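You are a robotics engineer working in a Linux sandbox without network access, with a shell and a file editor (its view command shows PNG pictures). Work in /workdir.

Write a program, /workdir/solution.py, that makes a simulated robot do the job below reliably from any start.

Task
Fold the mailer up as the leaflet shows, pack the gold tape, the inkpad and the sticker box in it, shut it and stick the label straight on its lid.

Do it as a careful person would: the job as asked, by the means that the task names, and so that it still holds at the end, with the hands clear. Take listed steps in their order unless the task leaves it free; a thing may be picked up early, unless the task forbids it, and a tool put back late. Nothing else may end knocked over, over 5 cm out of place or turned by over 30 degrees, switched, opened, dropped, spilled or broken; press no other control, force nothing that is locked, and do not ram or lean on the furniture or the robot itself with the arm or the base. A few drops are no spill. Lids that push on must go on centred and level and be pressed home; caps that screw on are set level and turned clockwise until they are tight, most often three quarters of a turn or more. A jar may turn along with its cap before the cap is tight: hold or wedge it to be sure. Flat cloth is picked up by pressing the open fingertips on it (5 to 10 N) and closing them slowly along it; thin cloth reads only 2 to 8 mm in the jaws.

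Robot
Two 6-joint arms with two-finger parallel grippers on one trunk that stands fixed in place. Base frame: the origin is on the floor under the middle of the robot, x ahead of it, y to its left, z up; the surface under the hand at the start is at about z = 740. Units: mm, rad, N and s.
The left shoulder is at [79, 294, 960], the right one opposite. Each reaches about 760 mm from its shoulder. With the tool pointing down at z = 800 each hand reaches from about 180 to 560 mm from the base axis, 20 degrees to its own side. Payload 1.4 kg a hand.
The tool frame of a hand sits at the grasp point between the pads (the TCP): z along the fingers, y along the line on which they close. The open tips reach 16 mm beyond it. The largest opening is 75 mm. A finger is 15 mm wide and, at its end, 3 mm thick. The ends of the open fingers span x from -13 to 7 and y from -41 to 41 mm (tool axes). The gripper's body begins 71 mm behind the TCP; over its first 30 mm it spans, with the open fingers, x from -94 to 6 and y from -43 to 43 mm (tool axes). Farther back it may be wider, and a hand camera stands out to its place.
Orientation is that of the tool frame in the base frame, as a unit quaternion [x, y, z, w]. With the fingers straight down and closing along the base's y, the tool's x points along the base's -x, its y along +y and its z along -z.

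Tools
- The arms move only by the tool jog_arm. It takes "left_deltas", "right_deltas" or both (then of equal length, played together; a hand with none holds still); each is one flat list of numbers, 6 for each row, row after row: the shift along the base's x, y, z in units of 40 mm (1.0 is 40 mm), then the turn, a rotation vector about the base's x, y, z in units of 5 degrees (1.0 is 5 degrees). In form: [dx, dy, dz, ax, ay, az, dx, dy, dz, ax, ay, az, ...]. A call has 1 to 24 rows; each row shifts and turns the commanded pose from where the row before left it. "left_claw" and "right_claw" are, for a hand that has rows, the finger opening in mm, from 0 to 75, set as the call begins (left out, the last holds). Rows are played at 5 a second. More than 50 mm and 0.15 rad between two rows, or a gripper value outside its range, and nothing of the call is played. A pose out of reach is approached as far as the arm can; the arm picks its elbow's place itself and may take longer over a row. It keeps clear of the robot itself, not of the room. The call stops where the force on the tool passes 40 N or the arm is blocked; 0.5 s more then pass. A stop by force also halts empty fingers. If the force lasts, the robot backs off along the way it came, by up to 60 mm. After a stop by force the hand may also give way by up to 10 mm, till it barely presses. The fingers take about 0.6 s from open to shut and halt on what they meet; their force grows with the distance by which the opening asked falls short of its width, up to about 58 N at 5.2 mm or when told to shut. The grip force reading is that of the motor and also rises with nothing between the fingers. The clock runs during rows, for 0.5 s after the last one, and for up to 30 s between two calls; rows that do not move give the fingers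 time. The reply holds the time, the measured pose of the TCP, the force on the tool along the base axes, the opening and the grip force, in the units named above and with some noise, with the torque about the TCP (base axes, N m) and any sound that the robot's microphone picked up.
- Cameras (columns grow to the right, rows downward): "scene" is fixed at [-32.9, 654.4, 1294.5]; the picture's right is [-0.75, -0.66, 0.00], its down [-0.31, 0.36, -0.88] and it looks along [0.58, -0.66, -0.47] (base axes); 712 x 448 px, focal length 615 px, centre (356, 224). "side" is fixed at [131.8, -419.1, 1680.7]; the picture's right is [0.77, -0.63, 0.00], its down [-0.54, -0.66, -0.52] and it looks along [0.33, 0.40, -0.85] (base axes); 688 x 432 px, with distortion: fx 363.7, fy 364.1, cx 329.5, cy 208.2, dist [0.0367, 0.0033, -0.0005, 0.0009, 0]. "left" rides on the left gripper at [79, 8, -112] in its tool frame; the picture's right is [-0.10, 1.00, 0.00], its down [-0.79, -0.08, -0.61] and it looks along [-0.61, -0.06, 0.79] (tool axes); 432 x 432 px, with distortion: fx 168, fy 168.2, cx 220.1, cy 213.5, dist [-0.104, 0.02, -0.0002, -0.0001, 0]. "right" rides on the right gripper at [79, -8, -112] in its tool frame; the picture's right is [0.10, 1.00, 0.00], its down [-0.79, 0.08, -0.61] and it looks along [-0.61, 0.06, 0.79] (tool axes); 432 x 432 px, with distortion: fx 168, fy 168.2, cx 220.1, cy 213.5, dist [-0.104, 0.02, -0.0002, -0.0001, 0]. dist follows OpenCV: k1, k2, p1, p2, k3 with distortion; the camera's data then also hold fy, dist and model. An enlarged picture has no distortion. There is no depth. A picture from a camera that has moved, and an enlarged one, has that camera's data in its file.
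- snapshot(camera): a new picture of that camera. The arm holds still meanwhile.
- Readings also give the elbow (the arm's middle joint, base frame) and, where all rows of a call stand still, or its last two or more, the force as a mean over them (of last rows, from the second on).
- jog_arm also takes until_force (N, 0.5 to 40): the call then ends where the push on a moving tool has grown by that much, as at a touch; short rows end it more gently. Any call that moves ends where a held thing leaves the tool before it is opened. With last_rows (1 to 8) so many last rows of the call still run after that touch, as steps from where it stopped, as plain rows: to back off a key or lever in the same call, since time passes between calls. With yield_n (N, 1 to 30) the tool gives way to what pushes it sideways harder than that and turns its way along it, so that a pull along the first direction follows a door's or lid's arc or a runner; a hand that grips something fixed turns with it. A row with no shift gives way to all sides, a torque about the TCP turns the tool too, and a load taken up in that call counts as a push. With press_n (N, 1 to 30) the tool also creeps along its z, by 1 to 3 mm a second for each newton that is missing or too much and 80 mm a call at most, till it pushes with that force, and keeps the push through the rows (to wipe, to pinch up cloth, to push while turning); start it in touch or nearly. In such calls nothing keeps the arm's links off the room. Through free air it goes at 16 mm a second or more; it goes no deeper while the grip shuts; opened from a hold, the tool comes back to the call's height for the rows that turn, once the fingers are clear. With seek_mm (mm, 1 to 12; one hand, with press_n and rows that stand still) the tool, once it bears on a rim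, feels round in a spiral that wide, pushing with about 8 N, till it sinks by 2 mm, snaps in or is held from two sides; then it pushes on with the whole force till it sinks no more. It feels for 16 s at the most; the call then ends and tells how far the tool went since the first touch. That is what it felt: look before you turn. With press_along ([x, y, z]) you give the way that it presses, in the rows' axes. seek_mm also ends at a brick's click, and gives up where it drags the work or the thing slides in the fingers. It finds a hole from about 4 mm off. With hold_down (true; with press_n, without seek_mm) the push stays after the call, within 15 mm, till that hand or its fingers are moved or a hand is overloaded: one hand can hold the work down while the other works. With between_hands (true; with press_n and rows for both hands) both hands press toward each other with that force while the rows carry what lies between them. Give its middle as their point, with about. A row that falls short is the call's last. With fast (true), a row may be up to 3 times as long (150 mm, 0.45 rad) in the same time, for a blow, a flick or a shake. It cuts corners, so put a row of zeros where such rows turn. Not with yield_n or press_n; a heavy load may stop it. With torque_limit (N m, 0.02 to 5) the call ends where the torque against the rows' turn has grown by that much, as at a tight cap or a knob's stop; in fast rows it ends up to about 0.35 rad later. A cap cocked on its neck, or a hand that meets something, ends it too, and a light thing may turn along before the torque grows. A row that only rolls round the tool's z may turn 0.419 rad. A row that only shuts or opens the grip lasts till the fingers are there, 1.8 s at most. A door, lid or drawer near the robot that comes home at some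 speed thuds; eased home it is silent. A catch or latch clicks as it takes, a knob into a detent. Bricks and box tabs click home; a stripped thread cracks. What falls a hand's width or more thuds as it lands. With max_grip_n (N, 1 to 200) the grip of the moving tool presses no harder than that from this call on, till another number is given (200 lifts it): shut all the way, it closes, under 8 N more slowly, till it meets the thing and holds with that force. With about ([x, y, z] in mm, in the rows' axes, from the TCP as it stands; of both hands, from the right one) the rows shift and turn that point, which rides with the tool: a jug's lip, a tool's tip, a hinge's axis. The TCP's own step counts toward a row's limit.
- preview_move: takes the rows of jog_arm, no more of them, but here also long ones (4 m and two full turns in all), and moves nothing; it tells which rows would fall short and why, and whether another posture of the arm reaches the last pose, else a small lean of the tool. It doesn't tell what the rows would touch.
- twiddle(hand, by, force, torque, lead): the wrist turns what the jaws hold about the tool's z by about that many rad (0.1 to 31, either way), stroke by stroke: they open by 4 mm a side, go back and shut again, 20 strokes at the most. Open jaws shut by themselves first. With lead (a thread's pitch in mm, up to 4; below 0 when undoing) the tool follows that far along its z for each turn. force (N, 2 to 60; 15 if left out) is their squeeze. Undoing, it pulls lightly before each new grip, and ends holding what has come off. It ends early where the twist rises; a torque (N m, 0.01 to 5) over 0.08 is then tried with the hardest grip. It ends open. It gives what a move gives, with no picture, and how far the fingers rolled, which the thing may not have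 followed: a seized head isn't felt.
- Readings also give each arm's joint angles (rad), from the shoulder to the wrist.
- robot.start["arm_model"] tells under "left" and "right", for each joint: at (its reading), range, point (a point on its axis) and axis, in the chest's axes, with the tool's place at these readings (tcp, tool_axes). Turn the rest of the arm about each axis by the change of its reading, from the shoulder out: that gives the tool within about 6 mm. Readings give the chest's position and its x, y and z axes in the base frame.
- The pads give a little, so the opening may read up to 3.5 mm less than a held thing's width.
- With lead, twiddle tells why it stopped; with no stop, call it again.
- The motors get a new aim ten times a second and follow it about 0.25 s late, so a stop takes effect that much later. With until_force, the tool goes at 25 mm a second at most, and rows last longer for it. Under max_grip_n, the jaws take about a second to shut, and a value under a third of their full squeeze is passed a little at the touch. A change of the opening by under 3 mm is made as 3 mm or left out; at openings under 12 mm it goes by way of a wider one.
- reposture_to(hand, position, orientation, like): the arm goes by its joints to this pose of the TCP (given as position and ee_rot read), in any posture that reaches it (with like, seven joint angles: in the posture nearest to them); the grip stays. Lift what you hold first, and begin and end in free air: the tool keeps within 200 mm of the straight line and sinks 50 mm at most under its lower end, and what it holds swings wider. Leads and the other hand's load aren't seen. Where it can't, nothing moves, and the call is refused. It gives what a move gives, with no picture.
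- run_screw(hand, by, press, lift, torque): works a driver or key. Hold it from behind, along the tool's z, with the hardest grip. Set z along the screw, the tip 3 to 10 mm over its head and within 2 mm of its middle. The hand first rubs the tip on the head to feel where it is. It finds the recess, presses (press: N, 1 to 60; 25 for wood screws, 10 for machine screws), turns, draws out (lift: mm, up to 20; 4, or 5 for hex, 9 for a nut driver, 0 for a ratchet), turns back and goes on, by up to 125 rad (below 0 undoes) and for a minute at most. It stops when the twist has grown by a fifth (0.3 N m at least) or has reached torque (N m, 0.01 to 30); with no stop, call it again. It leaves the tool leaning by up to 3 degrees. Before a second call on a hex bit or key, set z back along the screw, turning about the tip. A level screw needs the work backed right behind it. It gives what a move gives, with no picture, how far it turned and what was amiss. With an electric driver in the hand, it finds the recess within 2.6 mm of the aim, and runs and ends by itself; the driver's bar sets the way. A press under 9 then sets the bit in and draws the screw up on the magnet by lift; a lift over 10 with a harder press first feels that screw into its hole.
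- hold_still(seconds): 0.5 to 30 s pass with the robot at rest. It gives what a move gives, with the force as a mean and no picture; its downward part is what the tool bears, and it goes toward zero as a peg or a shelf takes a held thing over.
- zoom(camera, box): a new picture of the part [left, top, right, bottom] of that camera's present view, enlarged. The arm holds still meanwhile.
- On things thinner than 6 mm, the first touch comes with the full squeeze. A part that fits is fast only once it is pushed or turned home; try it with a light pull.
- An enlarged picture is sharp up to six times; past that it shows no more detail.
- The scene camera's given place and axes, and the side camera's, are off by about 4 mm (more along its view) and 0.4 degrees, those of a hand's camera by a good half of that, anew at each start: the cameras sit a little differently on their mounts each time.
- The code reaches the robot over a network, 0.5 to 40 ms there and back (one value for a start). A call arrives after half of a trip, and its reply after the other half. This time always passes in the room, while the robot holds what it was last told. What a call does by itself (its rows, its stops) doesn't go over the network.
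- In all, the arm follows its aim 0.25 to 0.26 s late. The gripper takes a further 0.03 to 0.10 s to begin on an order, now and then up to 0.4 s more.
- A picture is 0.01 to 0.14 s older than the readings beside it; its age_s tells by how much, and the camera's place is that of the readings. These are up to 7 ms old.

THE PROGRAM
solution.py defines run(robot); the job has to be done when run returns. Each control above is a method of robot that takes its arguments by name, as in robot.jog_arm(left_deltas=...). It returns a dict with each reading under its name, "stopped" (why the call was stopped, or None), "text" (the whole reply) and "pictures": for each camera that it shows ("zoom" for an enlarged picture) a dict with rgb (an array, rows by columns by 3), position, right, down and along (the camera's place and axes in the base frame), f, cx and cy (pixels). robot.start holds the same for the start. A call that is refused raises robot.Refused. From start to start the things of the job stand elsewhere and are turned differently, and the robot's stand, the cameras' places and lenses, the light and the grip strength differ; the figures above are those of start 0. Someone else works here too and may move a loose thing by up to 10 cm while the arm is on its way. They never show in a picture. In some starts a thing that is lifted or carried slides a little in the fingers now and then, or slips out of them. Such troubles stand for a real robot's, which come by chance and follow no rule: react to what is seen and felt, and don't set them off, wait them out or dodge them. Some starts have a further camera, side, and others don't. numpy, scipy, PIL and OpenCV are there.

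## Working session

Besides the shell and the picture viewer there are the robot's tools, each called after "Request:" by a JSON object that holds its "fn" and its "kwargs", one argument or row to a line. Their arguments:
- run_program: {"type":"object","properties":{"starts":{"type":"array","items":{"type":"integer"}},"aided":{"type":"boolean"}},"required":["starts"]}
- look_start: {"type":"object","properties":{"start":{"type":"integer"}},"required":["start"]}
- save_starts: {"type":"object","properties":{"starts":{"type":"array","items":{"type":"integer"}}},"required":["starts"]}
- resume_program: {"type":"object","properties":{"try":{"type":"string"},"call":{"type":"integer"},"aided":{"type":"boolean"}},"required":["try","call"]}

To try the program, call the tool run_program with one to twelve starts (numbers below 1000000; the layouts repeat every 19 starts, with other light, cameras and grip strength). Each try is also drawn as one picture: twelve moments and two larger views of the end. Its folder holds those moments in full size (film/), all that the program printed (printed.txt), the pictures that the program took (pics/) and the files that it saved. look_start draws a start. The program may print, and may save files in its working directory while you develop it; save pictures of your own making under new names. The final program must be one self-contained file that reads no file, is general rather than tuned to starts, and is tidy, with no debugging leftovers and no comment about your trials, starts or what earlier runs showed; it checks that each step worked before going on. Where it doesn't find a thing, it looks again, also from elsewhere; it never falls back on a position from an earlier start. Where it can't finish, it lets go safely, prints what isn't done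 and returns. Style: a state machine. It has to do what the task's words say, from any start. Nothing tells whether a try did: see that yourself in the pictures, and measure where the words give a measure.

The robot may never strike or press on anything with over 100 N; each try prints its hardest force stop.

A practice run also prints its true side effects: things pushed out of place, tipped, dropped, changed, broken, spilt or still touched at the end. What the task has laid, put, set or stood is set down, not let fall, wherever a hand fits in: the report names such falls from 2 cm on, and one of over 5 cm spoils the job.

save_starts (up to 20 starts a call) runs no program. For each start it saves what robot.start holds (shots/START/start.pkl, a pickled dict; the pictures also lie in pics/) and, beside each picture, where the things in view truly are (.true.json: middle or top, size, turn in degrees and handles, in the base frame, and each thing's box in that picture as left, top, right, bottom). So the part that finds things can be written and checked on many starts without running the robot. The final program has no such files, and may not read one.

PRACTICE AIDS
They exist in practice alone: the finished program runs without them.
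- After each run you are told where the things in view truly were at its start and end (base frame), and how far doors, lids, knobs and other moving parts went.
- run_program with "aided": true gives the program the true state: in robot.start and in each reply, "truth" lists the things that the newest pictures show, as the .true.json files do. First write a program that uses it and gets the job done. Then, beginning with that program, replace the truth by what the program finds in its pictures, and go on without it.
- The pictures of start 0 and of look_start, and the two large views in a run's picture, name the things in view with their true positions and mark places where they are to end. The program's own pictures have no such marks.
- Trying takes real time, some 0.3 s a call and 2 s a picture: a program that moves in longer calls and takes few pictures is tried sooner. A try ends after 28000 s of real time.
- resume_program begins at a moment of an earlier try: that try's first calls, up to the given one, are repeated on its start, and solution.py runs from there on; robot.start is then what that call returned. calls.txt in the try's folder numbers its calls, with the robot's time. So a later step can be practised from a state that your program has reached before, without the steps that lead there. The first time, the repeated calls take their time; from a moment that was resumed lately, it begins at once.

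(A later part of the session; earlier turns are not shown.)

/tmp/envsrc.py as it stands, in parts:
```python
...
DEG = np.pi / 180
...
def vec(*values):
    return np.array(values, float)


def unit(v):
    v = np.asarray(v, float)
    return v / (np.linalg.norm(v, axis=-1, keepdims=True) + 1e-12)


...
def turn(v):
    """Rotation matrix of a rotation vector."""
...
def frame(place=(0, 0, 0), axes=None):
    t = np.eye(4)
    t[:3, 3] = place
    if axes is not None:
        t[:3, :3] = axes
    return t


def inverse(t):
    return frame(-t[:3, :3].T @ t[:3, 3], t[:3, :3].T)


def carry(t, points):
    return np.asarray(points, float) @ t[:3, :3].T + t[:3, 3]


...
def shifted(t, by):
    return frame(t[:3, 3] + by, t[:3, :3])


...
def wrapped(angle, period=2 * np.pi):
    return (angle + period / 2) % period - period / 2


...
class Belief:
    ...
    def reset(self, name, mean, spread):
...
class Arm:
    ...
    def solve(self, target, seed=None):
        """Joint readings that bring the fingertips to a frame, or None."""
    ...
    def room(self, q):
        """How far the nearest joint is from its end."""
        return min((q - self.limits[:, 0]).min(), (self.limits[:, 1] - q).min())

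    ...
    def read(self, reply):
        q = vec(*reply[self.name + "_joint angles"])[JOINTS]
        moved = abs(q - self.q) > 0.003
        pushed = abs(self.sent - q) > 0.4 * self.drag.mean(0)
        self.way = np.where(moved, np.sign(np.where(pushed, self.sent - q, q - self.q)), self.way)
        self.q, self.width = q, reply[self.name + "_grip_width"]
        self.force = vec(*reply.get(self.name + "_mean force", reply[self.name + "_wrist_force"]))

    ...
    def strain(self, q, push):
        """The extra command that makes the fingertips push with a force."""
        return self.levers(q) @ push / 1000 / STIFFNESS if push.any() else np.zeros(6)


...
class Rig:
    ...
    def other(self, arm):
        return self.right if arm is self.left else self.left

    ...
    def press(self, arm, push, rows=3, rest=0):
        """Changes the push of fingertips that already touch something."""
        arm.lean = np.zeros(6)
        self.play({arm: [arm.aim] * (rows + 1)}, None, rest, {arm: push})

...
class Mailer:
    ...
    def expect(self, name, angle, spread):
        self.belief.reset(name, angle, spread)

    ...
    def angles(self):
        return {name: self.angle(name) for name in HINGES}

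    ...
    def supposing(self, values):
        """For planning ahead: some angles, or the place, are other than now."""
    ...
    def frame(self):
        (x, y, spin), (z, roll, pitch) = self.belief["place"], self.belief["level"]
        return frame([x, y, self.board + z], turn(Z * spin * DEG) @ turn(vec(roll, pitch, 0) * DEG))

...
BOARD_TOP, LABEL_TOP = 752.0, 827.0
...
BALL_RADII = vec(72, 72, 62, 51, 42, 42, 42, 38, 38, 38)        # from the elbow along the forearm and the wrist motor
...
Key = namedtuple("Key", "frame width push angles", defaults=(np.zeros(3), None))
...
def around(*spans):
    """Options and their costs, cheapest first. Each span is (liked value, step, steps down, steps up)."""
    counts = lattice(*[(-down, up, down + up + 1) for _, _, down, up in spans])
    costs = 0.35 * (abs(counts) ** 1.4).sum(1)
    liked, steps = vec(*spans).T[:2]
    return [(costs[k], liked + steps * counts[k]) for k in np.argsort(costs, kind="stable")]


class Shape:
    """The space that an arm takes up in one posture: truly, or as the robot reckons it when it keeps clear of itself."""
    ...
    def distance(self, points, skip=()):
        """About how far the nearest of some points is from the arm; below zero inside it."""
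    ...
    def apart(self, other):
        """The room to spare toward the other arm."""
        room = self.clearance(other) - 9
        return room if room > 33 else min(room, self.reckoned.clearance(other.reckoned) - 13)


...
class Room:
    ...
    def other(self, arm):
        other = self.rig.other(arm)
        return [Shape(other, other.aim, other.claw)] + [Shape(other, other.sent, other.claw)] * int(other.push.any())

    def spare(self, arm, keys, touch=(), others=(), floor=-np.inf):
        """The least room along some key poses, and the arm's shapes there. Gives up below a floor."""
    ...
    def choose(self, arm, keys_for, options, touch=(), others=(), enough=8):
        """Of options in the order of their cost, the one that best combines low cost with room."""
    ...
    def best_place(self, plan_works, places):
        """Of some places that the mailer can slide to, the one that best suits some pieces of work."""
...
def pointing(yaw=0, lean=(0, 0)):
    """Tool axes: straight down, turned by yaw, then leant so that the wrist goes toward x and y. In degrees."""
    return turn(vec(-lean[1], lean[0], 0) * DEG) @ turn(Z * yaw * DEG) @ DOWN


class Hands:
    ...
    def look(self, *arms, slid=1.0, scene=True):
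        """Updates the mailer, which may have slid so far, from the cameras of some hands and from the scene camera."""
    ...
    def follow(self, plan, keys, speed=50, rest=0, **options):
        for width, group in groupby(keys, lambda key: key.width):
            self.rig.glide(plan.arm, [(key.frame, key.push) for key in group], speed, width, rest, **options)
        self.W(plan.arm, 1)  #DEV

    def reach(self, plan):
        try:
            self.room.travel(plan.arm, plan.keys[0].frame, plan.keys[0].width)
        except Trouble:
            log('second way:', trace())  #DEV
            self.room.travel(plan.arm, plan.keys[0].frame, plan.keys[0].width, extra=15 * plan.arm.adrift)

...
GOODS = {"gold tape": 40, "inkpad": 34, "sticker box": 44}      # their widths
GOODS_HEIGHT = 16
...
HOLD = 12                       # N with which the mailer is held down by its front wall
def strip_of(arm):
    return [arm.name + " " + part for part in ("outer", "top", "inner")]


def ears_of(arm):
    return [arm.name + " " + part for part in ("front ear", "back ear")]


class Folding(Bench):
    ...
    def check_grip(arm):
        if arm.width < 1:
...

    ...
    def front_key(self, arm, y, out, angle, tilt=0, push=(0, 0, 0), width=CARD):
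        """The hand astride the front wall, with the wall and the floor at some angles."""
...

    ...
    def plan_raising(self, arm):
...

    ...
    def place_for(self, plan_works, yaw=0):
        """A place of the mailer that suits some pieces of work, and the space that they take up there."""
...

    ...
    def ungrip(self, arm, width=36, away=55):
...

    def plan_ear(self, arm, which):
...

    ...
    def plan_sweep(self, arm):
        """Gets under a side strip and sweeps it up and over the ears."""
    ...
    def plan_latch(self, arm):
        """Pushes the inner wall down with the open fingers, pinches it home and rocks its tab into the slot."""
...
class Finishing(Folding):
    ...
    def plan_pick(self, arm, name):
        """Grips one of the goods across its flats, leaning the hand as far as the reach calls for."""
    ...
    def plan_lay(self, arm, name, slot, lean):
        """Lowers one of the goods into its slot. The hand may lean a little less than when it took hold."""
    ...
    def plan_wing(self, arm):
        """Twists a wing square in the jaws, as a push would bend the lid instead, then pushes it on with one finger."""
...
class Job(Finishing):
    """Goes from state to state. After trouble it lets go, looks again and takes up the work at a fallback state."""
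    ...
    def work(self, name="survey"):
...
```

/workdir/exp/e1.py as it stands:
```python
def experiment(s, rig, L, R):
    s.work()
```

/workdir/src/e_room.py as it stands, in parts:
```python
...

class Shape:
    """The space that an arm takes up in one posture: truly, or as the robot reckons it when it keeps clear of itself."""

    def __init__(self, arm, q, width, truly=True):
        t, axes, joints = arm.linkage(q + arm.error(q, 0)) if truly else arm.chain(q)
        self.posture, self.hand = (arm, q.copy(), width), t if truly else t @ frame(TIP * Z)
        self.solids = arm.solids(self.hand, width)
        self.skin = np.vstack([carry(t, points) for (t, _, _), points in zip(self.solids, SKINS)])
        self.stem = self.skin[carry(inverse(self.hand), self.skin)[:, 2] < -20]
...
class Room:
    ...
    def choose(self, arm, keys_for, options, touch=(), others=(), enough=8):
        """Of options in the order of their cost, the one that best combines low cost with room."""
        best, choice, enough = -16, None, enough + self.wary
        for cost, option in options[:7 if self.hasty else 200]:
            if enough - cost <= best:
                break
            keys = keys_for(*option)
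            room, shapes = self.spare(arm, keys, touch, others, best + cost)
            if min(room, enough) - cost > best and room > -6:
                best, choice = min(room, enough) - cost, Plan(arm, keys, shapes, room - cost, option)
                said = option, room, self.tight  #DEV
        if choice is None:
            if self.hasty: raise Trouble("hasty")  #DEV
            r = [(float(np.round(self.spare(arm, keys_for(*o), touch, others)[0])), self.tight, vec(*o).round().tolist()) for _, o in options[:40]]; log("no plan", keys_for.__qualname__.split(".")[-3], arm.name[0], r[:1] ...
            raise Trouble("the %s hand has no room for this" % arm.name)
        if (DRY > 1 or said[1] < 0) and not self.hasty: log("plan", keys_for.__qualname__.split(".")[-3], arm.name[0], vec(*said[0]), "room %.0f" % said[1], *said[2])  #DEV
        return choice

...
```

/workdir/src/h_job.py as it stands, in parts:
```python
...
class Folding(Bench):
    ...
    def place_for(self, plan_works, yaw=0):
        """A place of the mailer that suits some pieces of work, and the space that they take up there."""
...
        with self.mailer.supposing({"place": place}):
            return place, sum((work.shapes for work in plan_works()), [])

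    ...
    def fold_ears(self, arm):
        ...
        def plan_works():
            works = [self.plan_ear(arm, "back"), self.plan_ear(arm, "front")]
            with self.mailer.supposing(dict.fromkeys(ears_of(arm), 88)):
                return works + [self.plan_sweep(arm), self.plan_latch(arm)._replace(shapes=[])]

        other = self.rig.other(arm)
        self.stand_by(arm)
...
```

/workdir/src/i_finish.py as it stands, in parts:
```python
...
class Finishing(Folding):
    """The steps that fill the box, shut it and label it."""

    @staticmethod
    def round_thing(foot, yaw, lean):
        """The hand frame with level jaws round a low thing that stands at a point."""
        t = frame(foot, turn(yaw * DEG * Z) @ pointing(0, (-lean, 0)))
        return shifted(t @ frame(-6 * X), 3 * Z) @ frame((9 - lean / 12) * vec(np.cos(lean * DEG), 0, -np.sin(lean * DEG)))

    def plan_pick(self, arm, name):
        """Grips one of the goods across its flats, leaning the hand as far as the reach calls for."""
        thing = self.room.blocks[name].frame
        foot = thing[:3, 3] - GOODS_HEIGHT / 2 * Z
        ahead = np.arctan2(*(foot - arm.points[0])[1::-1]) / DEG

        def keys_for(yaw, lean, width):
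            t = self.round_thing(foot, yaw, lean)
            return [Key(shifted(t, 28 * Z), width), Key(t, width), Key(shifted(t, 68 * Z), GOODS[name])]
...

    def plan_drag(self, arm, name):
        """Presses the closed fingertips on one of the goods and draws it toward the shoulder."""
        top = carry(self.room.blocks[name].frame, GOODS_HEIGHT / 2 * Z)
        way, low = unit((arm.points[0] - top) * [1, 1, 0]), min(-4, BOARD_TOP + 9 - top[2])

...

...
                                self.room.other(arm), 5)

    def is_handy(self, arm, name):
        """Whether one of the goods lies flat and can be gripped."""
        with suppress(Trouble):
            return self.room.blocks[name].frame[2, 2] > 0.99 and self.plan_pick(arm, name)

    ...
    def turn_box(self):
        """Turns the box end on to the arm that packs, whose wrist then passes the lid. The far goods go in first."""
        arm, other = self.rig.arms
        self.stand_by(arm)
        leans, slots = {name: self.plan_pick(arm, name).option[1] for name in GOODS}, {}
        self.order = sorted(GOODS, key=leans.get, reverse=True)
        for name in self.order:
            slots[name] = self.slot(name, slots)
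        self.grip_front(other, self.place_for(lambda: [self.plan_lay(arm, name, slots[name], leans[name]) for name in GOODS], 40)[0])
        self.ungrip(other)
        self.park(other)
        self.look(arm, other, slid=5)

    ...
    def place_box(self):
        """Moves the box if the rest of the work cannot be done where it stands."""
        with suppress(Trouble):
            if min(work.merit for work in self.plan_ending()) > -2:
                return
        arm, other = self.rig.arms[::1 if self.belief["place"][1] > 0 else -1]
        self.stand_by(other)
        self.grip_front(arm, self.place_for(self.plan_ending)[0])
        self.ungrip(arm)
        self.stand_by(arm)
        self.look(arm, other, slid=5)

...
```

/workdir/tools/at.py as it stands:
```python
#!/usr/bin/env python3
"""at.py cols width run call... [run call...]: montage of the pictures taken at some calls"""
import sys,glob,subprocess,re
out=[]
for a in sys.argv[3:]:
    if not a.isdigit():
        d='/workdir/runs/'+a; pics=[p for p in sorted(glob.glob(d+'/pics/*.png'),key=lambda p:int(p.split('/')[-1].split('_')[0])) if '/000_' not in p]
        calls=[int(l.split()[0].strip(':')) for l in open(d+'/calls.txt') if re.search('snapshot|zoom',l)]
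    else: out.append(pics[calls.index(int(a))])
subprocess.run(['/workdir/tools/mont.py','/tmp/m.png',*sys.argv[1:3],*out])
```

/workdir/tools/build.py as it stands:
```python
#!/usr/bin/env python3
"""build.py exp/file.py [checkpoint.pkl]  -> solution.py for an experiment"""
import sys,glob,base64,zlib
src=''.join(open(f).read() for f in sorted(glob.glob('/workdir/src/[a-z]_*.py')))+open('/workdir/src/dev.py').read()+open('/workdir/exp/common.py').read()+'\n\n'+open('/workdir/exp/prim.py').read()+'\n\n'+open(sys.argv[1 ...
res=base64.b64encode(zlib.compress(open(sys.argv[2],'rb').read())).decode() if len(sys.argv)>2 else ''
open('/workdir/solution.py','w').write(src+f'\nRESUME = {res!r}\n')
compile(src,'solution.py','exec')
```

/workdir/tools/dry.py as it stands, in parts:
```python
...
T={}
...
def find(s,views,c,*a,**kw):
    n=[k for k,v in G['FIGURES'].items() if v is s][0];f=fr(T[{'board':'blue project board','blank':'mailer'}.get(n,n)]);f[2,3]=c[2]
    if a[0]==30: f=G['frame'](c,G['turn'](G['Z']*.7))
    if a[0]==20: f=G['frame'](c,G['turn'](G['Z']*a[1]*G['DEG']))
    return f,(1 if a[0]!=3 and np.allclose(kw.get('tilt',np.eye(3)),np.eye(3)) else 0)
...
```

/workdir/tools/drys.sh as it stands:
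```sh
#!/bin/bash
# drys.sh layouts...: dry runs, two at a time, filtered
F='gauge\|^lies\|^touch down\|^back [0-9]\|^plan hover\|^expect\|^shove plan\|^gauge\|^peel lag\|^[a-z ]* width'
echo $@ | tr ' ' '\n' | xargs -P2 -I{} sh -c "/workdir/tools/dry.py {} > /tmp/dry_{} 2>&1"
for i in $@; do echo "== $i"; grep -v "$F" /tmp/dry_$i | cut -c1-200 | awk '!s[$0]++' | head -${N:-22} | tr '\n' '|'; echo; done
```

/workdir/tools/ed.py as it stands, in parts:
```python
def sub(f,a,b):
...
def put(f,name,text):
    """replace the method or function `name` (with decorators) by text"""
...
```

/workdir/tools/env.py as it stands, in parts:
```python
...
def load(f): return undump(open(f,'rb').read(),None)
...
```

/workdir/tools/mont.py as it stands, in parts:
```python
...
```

```bash
cd /workdir && cat > /tmp/p.py <<'E'
exec(open('/workdir/tools/ed.py').read())
put('i','plan_drag','''
    def plan_drag(self, arm, name):
        """Presses the closed fingertips on one of the goods and draws it toward the shoulder."""
        top = carry(self.room.blocks[name].frame, GOODS_HEIGHT / 2 * Z)
        way, low = unit((arm.points[0] - top) * [1, 1, 0]), min(-4, BOARD_TOP + 9 - top[2])

        def keys_for(roll, lean, length):
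            axes = pointing(np.arctan2(-way[1], -way[0]) / DEG + roll, lean * way[:2])
            return [Key(frame(top + near * way + up * Z, axes), 0, -push * Z)
                    for near, up, push in ((0, 25, 0), (0, low, 1), (length, low, 1), (length, 60, 0))]

        return self.room.choose(arm, keys_for, around((-90, 180, 0, 1), (30, 5, 2, 6), (55, 10, 2, 0)), (name, "board", "table"),
                                self.room.other(arm), 5)
''')
E
python3 /tmp/p.py; cat > /tmp/c3.py <<'E'
exec(open('/workdir/tools/env.py').read())
log=lambda *a:0
s=load(sys.argv[2]); L,R=s.rig.arms
s.room.blocks['trunk'].margin=16
def one(f,touch):
    try:
        p=f(); s.room.spare(R,p.keys,touch); return '%3.0f %-4s'%(p.merit,s.room.tight[0][:2]+str(s.room.tight[1]))
    except Trouble: return '  - %-4s'%(s.room.tight[0][:2]+str(s.room.tight[1]))
for yaw in eval(sys.argv[1]):
  for x in (330,355,380,405):
    row=[]
    for y in (170,200,230,260):
        with s.mailer.supposing({'place':vec(x,y,yaw)}):
            t=''
            for w in ('back','front'):
              for s.room.hasty in (True,False): t+=one(lambda:s.plan_ear(R,w),(f'right {w} ear',))
            row.append(t)
    print(yaw,x,'|'.join(row))
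E
ls runs/*_start{8,27,46,65}/ck_right_ears.pkl 2>/dev/null; python3 /tmp/c3.py "(-12,0)" runs/096_start65/ck_right_ears.pkl > /tmp/o1 & python3 /tmp/c3.py "(12,24)" runs/096_start65/ck_right_ears.pkl > /tmp/o2; wait; cat /tmp/o1 /tmp/o2
```

```text
runs/096_start65/ck_right_ears.pklTraceback (most recent call last):
  File "/tmp/c3.py", line 3, in <module>
    s=load(sys.argv[2]); L,R=s.rig.arms
                             ^^^^^
AttributeError: 'tuple' object has no attribute 'rig'
Traceback (most recent call last):
  File "/tmp/c3.py", line 3, in <module>
    s=load(sys.argv[2]); L,R=s.rig.arms
                             ^^^^^
AttributeError: 'tuple' object has no attribute 'rig'
```

```bash
cd /workdir && sed -i 's/s=load(sys.argv\[2\]);/s=load(sys.argv[2])[0];/' /tmp/c3.py;  python3 /tmp/c3.py "(-12,0)" runs/096_start65/ck_right_ears.pkl > /tmp/o1 & cd /workdir; sleep 1; python3 /tmp/c3.py "(12,24)" runs/096_start65/ck_right_ears.pkl > /tmp/o2; wait; cat /tmp/o1 /tmp/o2
```

```text
-12 330   - re5  -1 ca10  - tr0   - re6 |  - re5  -1 ca10  - tr0   - re6 |  - re5  -3 jo7   - tr0   - re6 |  - re5  -6 jo7   - tr0   - re5 
-12 355   - re6   3 ca10  - tr0   - re7 |  - re5   3 ca10  - tr0   - re6 |  - re5   1 jo7   - tr0   - re6 |  - re5  -2 jo7   - tr0   - re6 
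-12 380   - re6   3 ca10  - tr0   - re8 |  - re6   3 ca10  - tr0   - re6 |  - re5   3 ca10  - tr0   - re6 |  - re5   2 jo7   - tr0   - re6 
-12 405  -4 jo7   3 ca10 -3 tr0   3 tr0 |  - re6   3 ca10 -3 tr0   3 tr0 |  - re6   3 ca10 -3 tr0   3 tr0 |  - re5   3 ca10 -2 tr0   1 ca10
0 330   8 ca10  8 ca10  - tr0   - tr0 |  5 jo7   5 jo7   - tr0   - tr0 |  1 jo7   3 ca10  - tr0   - re10| -3 jo7   3 ca10  - tr0   - re9 
0 355   8 ca10  8 ca10  - tr0  -4 tr0 |  8 ca10  8 ca10  - tr0  -3 tr0 |  5 jo7   5 jo7   - tr0  -3 tr0 |  1 jo7   3 ca10  - tr0  -2 tr0 
0 380   8 ca10  8 ca10  6 tr0   6 tr0 |  8 ca10  8 ca10  6 tr0   6 tr0 |  8 ca10  8 ca10  4 jo10  4 jo10|  4 jo7   4 jo7   7 tr0   7 tr0 
0 405   8 ca10  8 ca10  9 ca10  9 ca10|  8 ca10  8 ca10  9 ca10  9 ca10|  8 ca10  8 ca10  8 jo10  8 jo10|  8 jo7   8 jo7   5 jo10  5 jo10
12 330  11 ca10 11 ca10  1 tr0   3 tr0 |  9 jo7   9 jo7   1 tr0   3 tr0 |  4 jo7   4 jo7   2 tr0   3 tr0 |  8 ca10  8 ca10  2 tr0   3 tr0 
12 355  11 ca10 11 ca10  9 ca10  9 ca10| 11 ca10 11 ca10  9 ca10  9 ca10|  8 jo7   8 jo7   9 ca10  9 ca10|  2 jo7   8 ca1   9 ca10  9 ca10
12 380  11 ca10 11 ca10  9 ca10  9 ca10|  7 jo0   7 jo0   9 ca10  9 ca10|  6 ca10  6 ca10  9 ca10  9 ca10|  - re0   4 ca10  9 ca10  9 ca10
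12 405   6 ca10  6 ca10  9 ca10  9 ca10| -0 jo0   3 bo10  9 ca10  9 ca10|  - re0   4 ca10  9 ca10  9 ca10|  - re0   1 jo0   9 ca10  9 ca10
24 330   6 jo0   6 jo0   9 ca10  9 ca10|  6 ca10  6 ca10  9 ca10  9 ca10|  - re0   4 ca10  9 ca10  9 ca10|  - re0  -4 jo0   9 ca10  9 ca10
24 355   - re0   4 ca10  9 ca10  9 ca10|  - re0   4 ca10  9 ca10  9 ca10|  - re0   - re0   9 ca10  9 ca10|  - re0   - re0   9 ca10  9 ca10
24 380   - re0  -3 jo0   9 ca10  9 ca10|  - re0   - re0   9 ca10  9 ca10|  - re0   - re0   9 ca10  9 ca10|  - re0   - re0   9 ca10  9 ca10
24 405   - re0   - re0   9 ca10  9 ca10|  - re0   - re0   9 ca10  9 ca10|  - re0   - re0   9 ca10  9 ca10|  - re0   - re0   6 jo9   6 jo9 
```

```bash
cd /workdir && cat > /tmp/c3.py <<'E'
exec(open('/workdir/tools/env.py').read())
log=lambda *a:0
s=load(sys.argv[2])[0]; L,R=s.rig.arms
s.room.blocks['trunk'].margin=16
def one(f,touch):
    try:
        p=f(); s.room.spare(R,p.keys,touch); return '%3.0f %-4s'%(p.merit,s.room.tight[0][:2]+str(s.room.tight[1]))+(str(p.option.astype(int).tolist()).replace(' ','') if not s.room.hasty else '')
    except Trouble: return '  - %-4s'%(s.room.tight[0][:2]+str(s.room.tight[1]))
for yaw in eval(sys.argv[1]):
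  for x in (330,355,380,405):
    row=[]
    for y in (170,200,230):
        with s.mailer.supposing({'place':vec(x,y,yaw),**dict.fromkeys(ears_of(R),88)}):
            t=''
            s.room.hasty=True; t+=one(lambda:s.plan_sweep(R),("board", *strip_of(R), *ears_of(R)))
            for s.room.hasty in (True,False): t+=one(lambda:s.plan_latch(R),("board","floor", *strip_of(R), *ears_of(R)))
            row.append(t)
    print(yaw,x,'|'.join(row))
E
(python3 /tmp/c3.py "(0,)" runs/096_start65/ck_right_ears.pkl > /tmp/o1 &) ; sleep 1; python3 /tmp/c3.py "(12,)" runs/096_start65/ck_right_ears.pkl > /tmp/o2; sleep 3; cat /tmp/o1 /tmp/o2
```

```text
12 330   - fe1   1 ca1   1 ca1 [-8,24]|  - fe1   1 ca1   1 ca1 [-8,24]|  6 ca9   - re6   - tr6 
12 355   - fe0   4 wo6   4 wo6 [-14,24]|  - fe1   4 wo6   4 wo6 [-14,24]|  6 fe0   - re5  -1 wo6 [-14,32]
12 380   - fe0   4 wo6   4 wo6 [-14,24]|  - fe0   2 wo6   2 wo6 [-8,28]|  4 fe0   - re5  -3 wo6 [-8,36]
12 405   - fe0   4 wo6   4 wo6 [-14,24]|  - fe0  -1 jo6  -1 wo6 [-14,32]|  4 fe0   - re2  -5 ca6 [-14,36]
```

```bash
cd /workdir && cat /tmp/o1; cat > /tmp/p.py <<'E'
exec(open('/workdir/tools/ed.py').read())
sub('h','''        place = self.room.best_place(plan_works, around((405, 25, 4, 3), (20, 30, 5, 8), (yaw, 12, 1, 1)))
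''','''        places = around((405, 25, 4, 3), (20, 30, 5, 7), (yaw, 12, 1, 1))
        between = [(cost + 1, place + (0, 15, 0)) for cost, place in places]
        place = self.room.best_place(plan_works, sorted(places + between, key=lambda option: option[0]))
''')
sub('e','options[:7 if self.hasty else 200]','options[:7 + 2 * self.wary if self.hasty else 200]')
sub('h','''            works = [self.plan_ear(arm, "back"), self.plan_ear(arm, "front")]
            with self.mailer.supposing(dict.fromkeys(ears_of(arm), 88)):
                return works + [self.plan_sweep(arm), self.plan_latch(arm)._replace(shapes=[])]
''','''            with self.mailer.supposing(dict.fromkeys(ears_of(arm), 88)):
                works = [self.plan_sweep(arm), self.plan_latch(arm)._replace(shapes=[])]
            return works + [self.plan_ear(arm, "back"), self.plan_ear(arm, "front")]
''')
sub('tools/dry.py',"    if a[0]==20:","    if a[0]==45: f[:3,3]=c; T[n]['centre'][:2]=c[:2]\n    if a[0]==20:")
E
python3 /tmp/p.py; tools/build.py exp/e1.py && N=60 tools/drys.sh 8 13 | grep -o "plan [^|]*\|TROUBLE[^|]*\|dry done[^|]*\|place \[[^|]*"
```

```text
0 330  -4 la0  -5 ca0  -5 ca0 [-8,20]| -1 tr12  - re6   - tr6 | -1 tr12  - re6   - tr6 
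0 355   - la3   4 wo6   4 wo6 [-14,24]| -6 la1   2 wo6   2 wo6 [-14,28]|  6 la0   - re5   - re6 
0 380   - fe1   4 wo6   4 wo6 [-14,24]|  - fe1   - re6  -1 wo6 [-14,32]| -3 fe0   - re5   - re6 
0 405   - fe0   3 ca6   3 ca6 [-20,24]|  - fe0   - re5  -3 wo6 [-8,36]| -3 fe0   - re2   - re6 
plan plan_shove r [(-inf, ('reach', 0), [-3.0, 0.0])] (-inf, ('reach', 5), [-183.0, 28.0])
plan plan_shove r [87.8,0] room -2 trunk 2
place [405,170,0] 2.7
place [355,50,-12] 2.9
place [330,215,12] -8.0
place [405,20,40] 5.7
place [405,20,12] 5.7
plan grip_front r [66,25] room -2 other arm 1
place [430,50,0] 5.3
dry done 892 s; cpu 176
place [430,50,0] 5.0
place [430,20,0] 4.2
place [430,50,0] 3.8
plan plan_pick l [] 0
place [480,20,40] 4.1
place [430,20,0] 5.7
plan grip_front r [(-13.0, ('other arm', 3), [50.0, 25.0])] (-6.0, ('other arm', 3), [58.0, 25.0])
TROUBLE sol.Trouble: the right hand has no room for this fold_wing:2456 grip_front:2016 choose:1212
place [430,20,0] 9.7
place [430,20,0] 13.7
place [430,20,0] 14.0
plan grip_front r [(-17.0, ('other arm', 1), [50.0, 25.0])] (-10.0, ('other arm', 1), [66.0, 20.0])
dry done 663 s; cpu 202
```

```bash
cd /workdir && cat > /tmp/c3.py <<'E'
exec(open('/workdir/tools/env.py').read())
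def det(A,B):
    A,B=A.reckoned,B.reckoned
    d=(np.linalg.norm(A.balls[:, None] - B.balls, axis=2) - BALL_RADII[:, None] - BALL_RADII)
    return '(b %.0f %s s %.0f %.0f)'%(d.min()-16,tuple(map(int,np.unravel_index(d.argmin(),d.shape))),A.distance(B.skin)-13,B.distance(A.skin)-13)
for n in (75,65):
  s=load(f'runs/096_start{n}/ck_left_wing.pkl')[0]; L,R=s.rig.arms
  s.room.blocks['trunk'].margin=16
  for g in GOODS: s.room.blocks.pop(g,0)
  for a,o in ((L,R),(R,L)):
    for pl in ((405,20,0),(430,20,0),(430,50,0),(405,20,12),(405,20,-12)):
      with s.mailer.supposing({'place':vec(*pl)}):
        try: p=s.plan_wing(a)
        except Trouble: continue
        r=[]
        for y,out in ((50,25),(66,25),(66,15),(66,35)):
            k=s.front_key(o,y,out,91,0,(0,0,-12),0); q=o.solve(k.frame)
            if q is None: r.append('-'); continue
            S=Shape(o,q+o.strain(q,k.push),0); d=[S.apart(x) for x in p.shapes]; i=int(np.argmin(d)); r.append('%.0f@%d%s'%(d[i],i,det(S,p.shapes[i]) if out==25 and y==50 else ''))
        print(n,a.name[0],pl,p.option,*r)
E
python3 /tmp/c3.py
```

```text
75 l (405, 20, 0) [ 50. 154.  82.] 5@16(b 49 (6, 9) s 12 15) 22@16 -15@16 36@0
75 l (430, 20, 0) [ 50. 154.  82.] 7@16(b 51 (6, 9) s 13 17) 22@16 -12@16 36@16
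75 l (430, 50, 0) [ 50. 154.  82.] 6@16(b 56 (6, 9) s 11 19) 22@16 -14@16 36@0
75 l (405, 20, 12) [ 50. 154.  82.] 8@16(b 33 (6, 9) s 13 13) 17@16 -2@16 30@16
75 l (405, 20, -12) [ 50. 154.  82.] -3@16(b 59 (9, 7) s 0 19) 13@16 -23@16 36@0
75 r (405, 20, 0) [ 50. 154.  82.] 11@16(b 47 (6, 9) s 14 11) 21@16 -8@16 36@16
75 r (430, 20, 0) [ 50. 154.  82.] 12@16(b 48 (6, 9) s 14 12) 20@16 -6@16 36@0
75 r (430, 50, 0) [ 50. 154.  82.] 10@16(b 43 (6, 9) s 12 11) 19@16 -5@16 34@16
75 r (405, 20, 12) [ 50. 154.  82.] 2@16(b 45 (9, 8) s 9 14) 18@16 -17@16 36@0
75 r (405, 20, -12) [ 50. 154.  82.] 6@16(b 21 (6, 9) s 6 7) 15@16 -1@15 28@16
65 l (405, 20, 0) [ 50. 154.  82.] 3@16(b 34 (9, 8) s 3 7) 18@16 -18@14 36@0
65 l (430, 20, 0) [ 50. 154.  82.] 3@16(b 38 (9, 8) s 3 6) 17@16 -17@14 36@0
65 l (430, 50, 0) [ 50. 154.  82.] 2@16(b 38 (9, 8) s 2 7) 17@16 -19@14 36@0
65 l (405, 20, 12) [ 50. 154.  82.] 0@16(b 14 (6, 9) s 4 0) 9@16 -14@16 34@14
65 l (405, 20, -12) [ 50. 154.  82.] -1@16(b 28 (9, 7) s -0 12) 14@16 -21@16 36@0
65 r (405, 20, 0) [ 50. 154.  82.] -1@16(b 35 (6, 9) s -1 5) 14@16 -20@16 34@16
65 r (430, 20, 0) [ 50. 154.  82.] -1@16(b 37 (6, 9) s -1 7) 14@16 -20@16 34@16
65 r (430, 50, 0) [ 50. 154.  82.] 2@16(b 31 (5, 9) s 2 4) 12@16 -17@16 25@16
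65 r (405, 20, 12) [ 50. 154.  82.] -10@16(b 50 (6, 8) s -10 9) 4@16 -29@15 36@0
65 r (405, 20, -12) [ 50. 154.  82.] 2@16(b 14 (5, 9) s 3 2) 10@16 -6@16 25@16
```

```bash
cd /workdir && cat > /tmp/p.py <<'E'
exec(open('/workdir/tools/ed.py').read())
sub('e','''class Shape:''','''def merit_of(plan_for, *arguments):
    """How good a plan would be."""
    try:
        return plan_for(*arguments).merit
    except Trouble:
        return -np.inf


class Shape:''')
put('h','grip_front','''
    def plan_grip(self, arm, place, others):
        """A grip on the front wall that can be taken here and kept at another place, where its keys lie."""
        angle, held = self.mailer.angle("front"), 91 if self.latched else 87

        def keys_for(y, out):
            key = self.front_key(arm, y, out, angle, width=36)
            keys = [key._replace(frame=key.frame @ frame(-45 * Z)), key, key._replace(width=0),
                    self.front_key(arm, y, out, held, 0, (0, 0, -HOLD), 0)]
            if len(self.latched) < 2:                           # tipping the floor lets a finger get under a side strip
                keys.append(self.front_key(arm, y, out, held - 8, 8 if self.latched else 11, (0, 0, 1), 0))
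            return keys

        options = [(cost, option) for cost, option in around((50, 8, 2, 2), (25, 5, 3, 4))
                   if self.room.spare(arm, keys_for(*option)[:2], ("front",))[0] > -3]
        with self.mailer.supposing({"place": place}):
            return self.room.choose(arm, keys_for, options, ("front",), others, enough=5)

    def grip_front(self, arm, place, others=()):
        """Grips the front wall, slides the mailer to a place and holds it down there, clear of some other shapes."""
        if others and merit_of(self.plan_grip, arm, place, others) < -2:    # no one grip suits both places
            self.slide(arm, place)
            self.look(arm, slid=4)
        now, plan = self.mailer.frame, self.plan_grip(arm, place, others)
        with self.mailer.supposing({"place": place}):
            keys = [key._replace(frame=now @ inverse(self.mailer.frame) @ key.frame) for key in plan.keys[:3]]
        self.reach(plan._replace(keys=keys))
        self.follow(plan, keys[1:2], 60)
        self.follow(plan, keys[2:], 60, 3)
        self.check_grip(arm)
        self.follow(plan, plan.keys[2:3], 50)
        self.follow(plan, [plan.keys[3]._replace(push=-2 * Z)], 15)
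        self.rig.press(arm, plan.keys[3].push)
        self.belief.reset("place", place, [2, 2, 1])
        self.mailer.expect("front", min(plan.keys[3].angles["front"], 90), 2)
        return plan

    def slide(self, arm, place):
        self.grip_front(arm, place)
        self.ungrip(arm)
''')
sub('h','''        with suppress(Trouble):
            return abs(wrapped(yaw, 360)) < 16 and edge > 6 and 345 < x < 495 - abs(y) / 3 and self.plan_raising(self.left).merit > -4.5''',
'''        return abs(wrapped(yaw, 360)) < 16 and edge > 6 and 345 < x < 495 - abs(y) / 3 and merit_of(self.plan_raising, self.left) > -4.5''')
sub('i','''        self.grip_front(other, self.place_for(lambda: [self.plan_lay(arm, name, slots[name], leans[name]) for name in GOODS], 40)[0])
        self.ungrip(other)
''','''        self.slide(other, self.place_for(lambda: [self.plan_lay(arm, name, slots[name], leans[name]) for name in GOODS], 40)[0])
''')
sub('i','''        self.grip_front(arm, self.place_for(self.plan_ending)[0])
        self.ungrip(arm)
''','''        self.slide(arm, self.place_for(self.plan_ending)[0])
''')
sub('i','''        with suppress(Trouble):
            return self.room.blocks[name].frame[2, 2] > 0.99 and self.plan_pick(arm, name)''',
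'''        return self.room.blocks[name].frame[2, 2] > 0.99 and merit_of(self.plan_pick, arm, name) > -np.inf''')
E
python3 /tmp/p.py; cat > exp/e2.py <<'E'
def experiment(s, rig, L, R):
    s.room.blocks['trunk'].margin = 16
    s.work("fetch goods")
E
tools/build.py exp/e1.py && N=60 tools/drys.sh 5 13 | grep -o "plan [^|]*\|TROUBLE[^|]*\|dry done[^|]*\|place \[[^|]*"; tools/build.py exp/e2.py runs/096_start70/ck_turn_box.pkl
```

```text
place [430,20,0] 5.7
place [405,50,0] 4.2
place [405,80,0] 3.6
place [455,20,40] 2.6
place [430,20,0] 5.7
plan plan_grip r [66,25] room -1 other arm 1
place [430,50,0] 4.1
dry done 857 s; cpu 105
place [430,50,0] 5.0
place [430,20,0] 4.2
place [430,50,0] 3.8
plan plan_pick l [] 0
place [480,20,40] 4.1
place [430,20,0] 5.7
plan plan_grip r [(-13.0, ('other arm', 3), [50.0, 25.0])] (-6.0, ('other arm', 3), [58.0, 25.0])
place [430,50,0] 4.1
dry done 890 s; cpu 86
```

Request:
{"fn": "resume_program", "kwargs": {
  "try": "096_start70",
  "call": 373,
  "aided": true
}}

```text
start 70: the program ran to its end; ended at 1156 s after 304 calls; force stops 0; side effects: none; picture: runs/097_start70/film.png
truly, at the start (base frame, mm): mailer middle [470.0, 29.0, 753.0], turned -89.0 degrees; gold tape middle [732.0, 160.0, 758.0], turned 5.0 degrees; mailer inside top [474.0, 29.0, 755.0], turned -89.0 degrees; inkpad middle [580.0, 321.0, 760.0], turned 25.0 degrees; sticker box middle [504.0, 361.0, 760.0], turned -125.0 degrees; label middle [578.0, -259.0, 827.0], turned -89.0 degrees; mailer right front ear middle [396.0, -82.0, 753.0], turned to -0.0 degrees (shut 90.0, open 0.0); mailer front wall middle [393.0, 28.0, 753.0], turned to 0.0 degrees (shut 90.0, open 0.0); mailer right outer wall middle [472.0, -87.0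, 753.0], turned to 0.0 degrees (shut 90.0, open 0.0); mailer right wall top middle [472.0, -116.0, 753.0], turned to -0.0 degrees (shut 90.0, open 0.0); mailer right inner wall middle [472.0, -144.0, 753.0], turned to -0.0 degrees (shut 90.0, open 0.0); mailer left front ear middle [393.0, 138.0, 753.0], turned to -0.0 degrees (shut 90.0, open 0.0); mailer right back ear middle [547.0, -79.0, 753.0], turned to 0.0 degrees (shut 90.0, open 0.0); mailer left outer wall middle [468.0, 146.0, 753.0], turned to 0.0 degrees (shut 90.0, open 0.0); mailer back wall middle [547.0, 30.0, 753.0], turned to -0.0 degrees (shut 90.0, open 0.0); blue project board middle [543.0, 30.0, 746.0], turned -89.0 degrees
truly, at the end (base frame, mm): mailer middle [462.0, 21.0, 753.0], turned -93.0 degrees; gold tape middle [458.0, -26.0, 763.0], turned 54.0 degrees; mailer inside top [466.0, 21.0, 755.0], turned -93.0 degrees; inkpad middle [459.0, 17.0, 763.0], turned -93.0 degrees; sticker box middle [460.0, 60.0, 763.0], turned 177.0 degrees; label middle [466.0, 23.0, 804.0], turned -92.0 degrees; mailer left wall top middle [467.0, 109.0, 805.0], turned to 89.2 degrees (shut 90.0, open 0.0); mailer right wall top middle [457.0, -66.0, 805.0], turned to 89.4 degrees (shut 90.0, open 0.0); mailer right front ear middle [427.0, -65.0, 778.0], turned to 89.4 degrees (shut 90.0, open 0.0); mailer left front ear middle [437.0, 110.0, 778.0], turned to 89.4 degrees (shut 90.0, open 0.0); mailer right outer wall middle [457.0, -70.0, 779.0], turned to 89.4 degrees (shut 90.0, open 0.0); mailer left outer wall middle [467.0, 112.0, 779.0], turned to 89.4 degrees (shut 90.0, open 0.0); mailer right inner wall middle [457.0, -63.0, 780.0], turned to 89.8 degrees (shut 90.0, open 0.0); mailer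 left inner wall middle [466.0, 105.0, 780.0], turned to 90.0 degrees (shut 90.0, open 0.0); mailer left lid wing middle [467.0, 101.0, 784.0], turned to 89.4 degrees (shut 90.0, open 0.0); mailer right lid wing middle [458.0, -58.0, 784.0], turned to 92.2 degrees (shut 90.0, open 0.0)
truly, parts that move: mailer right front ear turns from 90 (shut) to 0 (open) degrees: -0 at the start, -12.8 to 149 on the way, 89.4 at the end; mailer front wall turns from 90 (shut) to 0 (open) degrees: 0 at the start, 0 to 140.7 on the way, 89.3 at the end; mailer right outer wall turns from 90 (shut) to 0 (open) degrees: 0 at the start, -0.2 to 90.5 on the way, 89.4 at the end; mailer right wall top turns from 90 (shut) to 0 (open) degrees: -0 at the start, -0 to 99.6 on the way, 89.4 at the end; mailer right inner wall turns from 90 (shut) to 0 (open) degrees: -0 at the start, -0 to 106.4 on the way, 89.8 at the end; mailer left front ear turns from 90 (shut) to 0 (open) degrees: -0 at the start, -12.8 to 149.9 on the way, 89.4 at the end; mailer right back ear turns from 90 (shut) to 0 (open) degrees: 0 at the start, -31.5 to 138.2 on the way, 89.4 at the end; mailer left outer wall turns from 90 (shut) to 0 (open) degrees: 0 at the start, 0 to 90.5 on the way, 89.4 at the end
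```

```bash
cd /workdir && grep -v "saw\|peel lag" runs/097_start70/log.txt | cut -c1-170; tools/build.py exp/e2.py runs/096_start62/ck_turn_box.pkl
```

```text
== fetch_goods 373 t 0
#375 gold tape 0.40@-7 0.43@4 0.29@19 [-8.5,1.5,0.3,-0]
#376 gold tape 0.49@-14 0.63@2 0.35@18 [-10.5,-0,0.3,-0]
#376 inkpad 1.05@-145 0.38@20 0.28@42 [-2.7,-1.5,0,-0.2]
#376 sticker box 1.32@-219 0.30@5 0.26@58 [-1.1,-1.3,0,1]
plan plan_drag l [-90,35,55] room -0 gold tape 1
#378 gold tape 0.80@0 1.16@7 0.36@18 [-5.1,-0.1,0.3,-0]
plan plan_drag l [-90,40,55] room -2 gold tape 1
     l [304,84,10] miss [0,1,3] F [-3,1,3] w 0.0
     l [250,98,4] miss [0,1,-3] F [4,-1,0] w 0.0
#386 gold tape 0.55@-39 [-2.4,-7.3,-11,-0]
== turn_box 386 t 640
place [480,-10,40] 2.6
== first_good 401 t 676
lies [276.1,7.8] [296,27.6]
#403 gold tape 0.46@-12 0.63@-1 [32.1,-19.4,-13.7,-0]
plan plan_pick l [-10.1,43,68] room -0 joints 2
#405 gold tape 0.44@-35 0.68@5 0.32@19 [37.6,-5.4,-13.7,-0]
plan plan_drag l [-90,35,55] room -0 gold tape 1
#407 gold tape 0.51@-39 0.37@2 0.10@19 [-2.9,-8.7,-11,-0]
#409 gold tape 0.55@-36 0.38@-0 [0.6,-7.2,-11,-0]
     l [291,-9,34] miss [13,-15,25] F [-0,1,5] w 0.0
     l [246,49,16] miss [2,-0,8] F [2,-1,0] w 0.0
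#416 gold tape 1.53@-66 [-3.3,1.9,0,-0]
gold tape width 39.1 [-20,30,68]
     l [-3,-42,10] miss [0,0,1] F [0,-0,1] w 39.1
#431 gold tape 1.17@-220 [-0.9,-1.8,-3,-0]
lies [-2.3,-49.5] [22.3,69.5]
== second_good 431 t 737
lies [287.5,189.3] [308.4,210.1]
#434 inkpad 1.14@-144 [-1.6,-0.1,0,0]
inkpad width 33.7 [25,18,62]
     l [-4,-3,7] miss [-1,0,0] F [-1,1,1] w 33.7
#448 inkpad 0.84@-245 [0.9,-2.3,-3,0]
lies [-2.4,-8] [19.5,25.1]
== third_good 448 t 777
lies [257.5,268.6] [284.6,295.8]
#451 sticker box 1.28@-219 [-1.1,-2.1,0,0.6]
sticker box width 43.2 [-34.4,18,72]
     l [-4,40,7] miss [-1,-0,0] F [0,-0,2] w 43.2
#466 sticker box 0.58@-274 [-0.1,-2.5,-3,0.8]
lies [-3.1,36.1] [25.3,58.3]
== left_wing 466 t 816
place [430,20,0] 5.7
plan plan_grip r [66,25] room -2 other arm 1
#495 twisted LW=81 [430,20,754,0,0]
#502 held lid=-4 LW=151 [430,20,753,0,0]
#512 gauge left wing 90.0 0.14 true 89.4
== right_wing 512 t 891
place [455,20,0] 5.1
#530 twisted RW=81 [454,22,753,0,0]
#537 held lid=-5 RW=156 [455,22,753,0,0]
#547 gauge right wing 92.0 0.15 true 92.3
== place_box 547 t 950
== flap 547 t 950
lid by hand 0.0
== lid 558 t 968
#564 handed  [454,22,756,0,3]
#566 108 flap=108 [454,22,753,0,0]
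#568 118 flap=115 [454,22,753,0,0]
#575 cranked back=90 lid=75 flap=110 [458,22,753,0,0]
#580 taken over lid=79 [458,22,753,0,0]
#583 out lid=83 flap=96 [462,20,753,-3,0]
#585 down lid=92 flap=88 [462,20,753,-3,0]
#587 pressed  [462,20,753,-3,0]
== peel_label 593 t 1013
#597 label 1.02@-157 [-2.8,0.9,0,0]
#612 label 0.12@0 [1.9,39.7,-77,2.8]
label off [5.9,8.7,0] 0.8
#614 peeled [579,-289,904,-91,876,933] [633,-259,789,-89] [558.2,-258.3,927.8]
== lay_label 614 t 1054
#628 hover [467,23,821,-94,808,835] [447.8,59.4,830.5]
#633 dabbed [467,23,807,-93,803,811] [445,59.8,808.4]
#637 out [467,23,804,-92,803,806] [417.4,59.5,813.2]
#647 label 0.95@0 [-2.1,1.4,0.2,-1]
label off [6.2,2.7,-0.1] -0.0
== smooth_label 647 t 1097
#675 label 0.97@0 [-1.9,0.6,0.3,-1]
label off [5.3,2.1,-0.1] -0.0
#677 end [466,23,804,-92,803,806] [420,222.5,894.4]
```

Request:
{"fn": "resume_program", "kwargs": {
  "try": "096_start62",
  "call": 366,
  "aided": true
}}

```text
start 62: the program ran to its end; ended at 1350 s after 349 calls; force stops 0; side effects: none; picture: runs/098_start62/film.png
truly, at the start (base frame, mm): mailer middle [455.0, 77.0, 753.0], turned -89.0 degrees; gold tape middle [689.0, 394.0, 760.0], turned -66.0 degrees; mailer inside top [459.0, 77.0, 755.0], turned -89.0 degrees; inkpad middle [517.0, 363.0, 760.0], turned -118.0 degrees; sticker box middle [715.0, 229.0, 759.0], turned -28.0 degrees; label middle [563.0, -212.0, 827.0], turned -89.0 degrees; mailer right front ear middle [381.0, -34.0, 753.0], turned to -0.0 degrees (shut 90.0, open 0.0); mailer front wall middle [379.0, 76.0, 753.0], turned to 0.0 degrees (shut 90.0, open 0.0); mailer right outer wall middle [457.0, -40.0, 753.0], turned to 0.0 degrees (shut 90.0, open 0.0); mailer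 right wall top middle [457.0, -68.0, 753.0], turned to -0.0 degrees (shut 90.0, open 0.0); mailer right inner wall middle [458.0, -96.0, 753.0], turned to -0.0 degrees (shut 90.0, open 0.0); mailer left front ear middle [378.0, 186.0, 753.0], turned to -0.0 degrees (shut 90.0, open 0.0); mailer right back ear middle [532.0, -32.0, 753.0], turned to 0.0 degrees (shut 90.0, open 0.0); mailer back wall middle [533.0, 78.0, 753.0], turned to -0.0 degrees (shut 90.0, open 0.0); blue project board middle [528.0, 78.0, 746.0], turned -89.0 degrees; mailer left outer wall middle [454.0, 193.0, 753.0], turned to 0.0 degrees (shut 90.0, open 0.0)
truly, at the end (base frame, mm): mailer middle [454.0, 18.0, 753.0], turned -50.0 degrees; gold tape middle [482.0, -19.0, 763.0], turned -107.0 degrees; mailer inside top [457.0, 21.0, 755.0], turned -50.0 degrees; inkpad middle [517.0, 363.0, 760.0], turned -118.0 degrees; sticker box middle [734.0, 176.0, 748.0], turned -89.0 degrees; label middle [563.0, -212.0, 827.0], turned -89.0 degrees; mailer left lid wing middle [431.0, 127.0, 855.0], turned to 1.4 degrees (shut 90.0, open 0.0); mailer left wall top middle [398.0, 86.0, 804.0], turned to 91.0 degrees (shut 90.0, open 0.0); mailer right front ear middle [488.0, -67.0, 777.0], turned to 89.4 degrees (shut 90.0, open 0.0); mailer left front ear middle [376.0, 67.0, 777.0], turned to 89.4 degrees (shut 90.0, open 0.0); mailer right wall top middle [510.0, -49.0, 805.0], turned to 90.0 degrees (shut 90.0, open 0.0); mailer left outer wall middle [396.0, 88.0, 779.0], turned to 89.4 degrees (shut 90.0, open 0.0); mailer left inner wall middle [401.0, 83.0, 780.0], turned to 88.2 degrees (shut 90.0, open 0.0); label feeder middle [618.0, -211.0, 789.0], turned -89.0 degrees; mailer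 right outer wall middle [512.0, -52.0, 779.0], turned to 89.4 degrees (shut 90.0, open 0.0); mailer right inner wall middle [508.0, -46.0, 780.0], turned to 89.2 degrees (shut 90.0, open 0.0)
truly, parts that move: mailer right front ear turns from 90 (shut) to 0 (open) degrees: -0 at the start, -14 to 148.2 on the way, 89.4 at the end; mailer front wall turns from 90 (shut) to 0 (open) degrees: 0 at the start, 0 to 141.3 on the way, 90.6 at the end; mailer right outer wall turns from 90 (shut) to 0 (open) degrees: 0 at the start, 0 to 90.5 on the way, 89.4 at the end; mailer right wall top turns from 90 (shut) to 0 (open) degrees: -0 at the start, -0 to 98.8 on the way, 90 at the end; mailer right inner wall turns from 90 (shut) to 0 (open) degrees: -0 at the start, -0 to 110.1 on the way, 89.2 at the end; mailer left front ear turns from 90 (shut) to 0 (open) degrees: -0 at the start, -14 to 152.3 on the way, 89.4 at the end; mailer right back ear turns from 90 (shut) to 0 (open) degrees: 0 at the start, -29.9 to 137.6 on the way, 89.4 at the end; mailer back wall turns from 90 (shut) to 0 (open) degrees: -0 at the start, -0 to 148.8 on the way, 89.5 at the end
turn box: the left hand has no room for this
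turn box: the left hand has no room for this
turn box: the left hand has no room for this
second good: the left hand has no room for this
second good: the left hand has no room for this
second good: the left hand has no room for this
```

```bash
cd /workdir && grep -v "saw\|peel lag\|inkpad\|gold tape [01]" runs/098_start62/log.txt | cut -c1-150 | head -40; tools/at.py 4 330 097_start70 378 386 409 416 2>&1 | tail -1
```

```text
== fetch_goods 366 t 0
#368 sticker box 0.68@-7 0.94@5 0.64@21 [-5.5,0.6,-0.7,2.6]
plan plan_drag l [90,35,55] room -1 sticker box 1
#371 sticker box 0.77@-3 1.08@7 0.57@18 [-3.4,-1.9,-0.7,2.7]
plan plan_drag l [90,35,55] room -1 sticker box 1
     l [288,106,-2] miss [-7,1,-9] F [-3,0,1] w 0.0
     l [241,113,0] miss [0,0,-6] F [4,-1,1] w 0.0
#379 sticker box 0.22@-75 [-117.1,103,12,35.2]
#382 sticker box 0.57@-199 0.39@26 0.45@38 [-242.7,187.2,12,26]
#383 sticker box 0.57@-199 [-243,188,12,25.6]
#385 sticker box 0.51@-201 0.49@26 0.76@40 [-1.1,-1.6,0,1]
no plan plan_pick l [] 0
#388 sticker box 0.47@4 0.79@26 1.05@38 [-2.7,-1.6,0,-0.6]
     l [330,53,3] miss [4,0,5] F [-6,0,3] w 0.0
     l [277,61,-1] miss [4,-3,1] F [5,-1,-0] w 0.0
#395 sticker box 0.53@6 0.74@22 1.02@35 [-3.1,-0.6,0,0.6]
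no plan plan_pick l [] 0
#397 sticker box 0.45@4 0.70@22 0.93@35 [-3.1,-1,0,-0.6]
     l [324,53,3] miss [1,-1,5] F [-5,1,2] w 0.0
     l [273,61,0] miss [3,-3,2] F [4,-0,1] w 0.0
#405 sticker box 0.49@6 0.78@27 1.06@35 [-1.6,-0.9,0,-0.5]
== turn_box 405 t 712
no plan plan_pick l [] 0
TROUBLE <run_path>.Trouble: the left hand has no room for this turn_box:2328 plan_pick:2268 choose:1220
== fetch_goods1 418 t 732
#420 sticker box 0.56@-199 0.42@5 0.45@33 [-237.7,188,12,26]
#421 sticker box 0.54@-204 [-242.5,183.2,12,25]
#423 sticker box 0.51@-201 0.50@10 0.78@35 [-1.4,-2,0,1]
no plan plan_pick l [] 0
#425 sticker box 0.48@6 0.77@23 1.01@35 [-1.4,-0.8,0,0.4]
     l [324,55,4] miss [2,-0,5] F [-6,1,3] w 0.0
     l [272,62,1] miss [4,-4,1] F [4,-1,-1] w 0.0
#433 sticker box 0.53@5 0.82@25 1.12@33 [-0.2,-1.8,0,0.6]
no plan plan_pick l [] 0
#435 sticker box 0.55@6 0.75@19 0.98@31 [-2.2,-1.8,0,0.4]
     l [320,53,4] miss [2,-1,4] F [-6,1,3] w 0.0
     l [268,62,1] miss [3,-3,1] F [4,-2,-1] w 0.0
#443 sticker box 0.54@6 0.74@17 0.98@31 [-1.7,-1.6,0,-0.5]
no plan plan_pick l [] 0
#445 sticker box 0.59@6 0.80@17 1.04@30 [-2.5,-1.6,0,-0.6]
IndexError: list index out of range
```

```bash
cd /workdir && cat > /tmp/p.py <<'E'
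exec(open('/workdir/tools/ed.py').read())
put('i','round_thing','''
    @staticmethod
    def round_thing(foot, yaw, lean, short):
        """The hand frame with level jaws round a low thing that stands at a point, or somewhat short of its middle."""
        t = frame(foot, turn(yaw * DEG * Z) @ pointing(0, (-lean, 0)))
        return shifted(t @ frame(-6 * X), 3 * Z) @ frame((9 - lean / 12 - short) * vec(-np.cos(lean * DEG), 0, np.sin(lean * DEG)) * SIGN)
''')
E
python3 - <<'E'
exec(open('/workdir/tools/env.py').read())
for lean in (0,20,43):
    t=Job.round_thing(vec(0,0,0),0,lean); print(lean,carry(t,[[6,0,0],[-6.5,0,0],[6,0,-15],[-20,0,-15]]).round(1).tolist())
E
```

```text
0 [[-9.0, 0.0, 3.0], [3.5, 0.0, 3.0], [-9.0, 0.0, 18.0], [17.0, 0.0, 18.0]]
20 [[-7.3, 0.0, 3.0], [4.4, 0.0, 7.3], [-12.5, 0.0, 17.1], [12.0, 0.0, 26.0]]
43 [[-5.4, 0.0, 3.0], [3.7, 0.0, 11.5], [-15.6, 0.0, 14.0], [3.4, 0.0, 31.7]]
```

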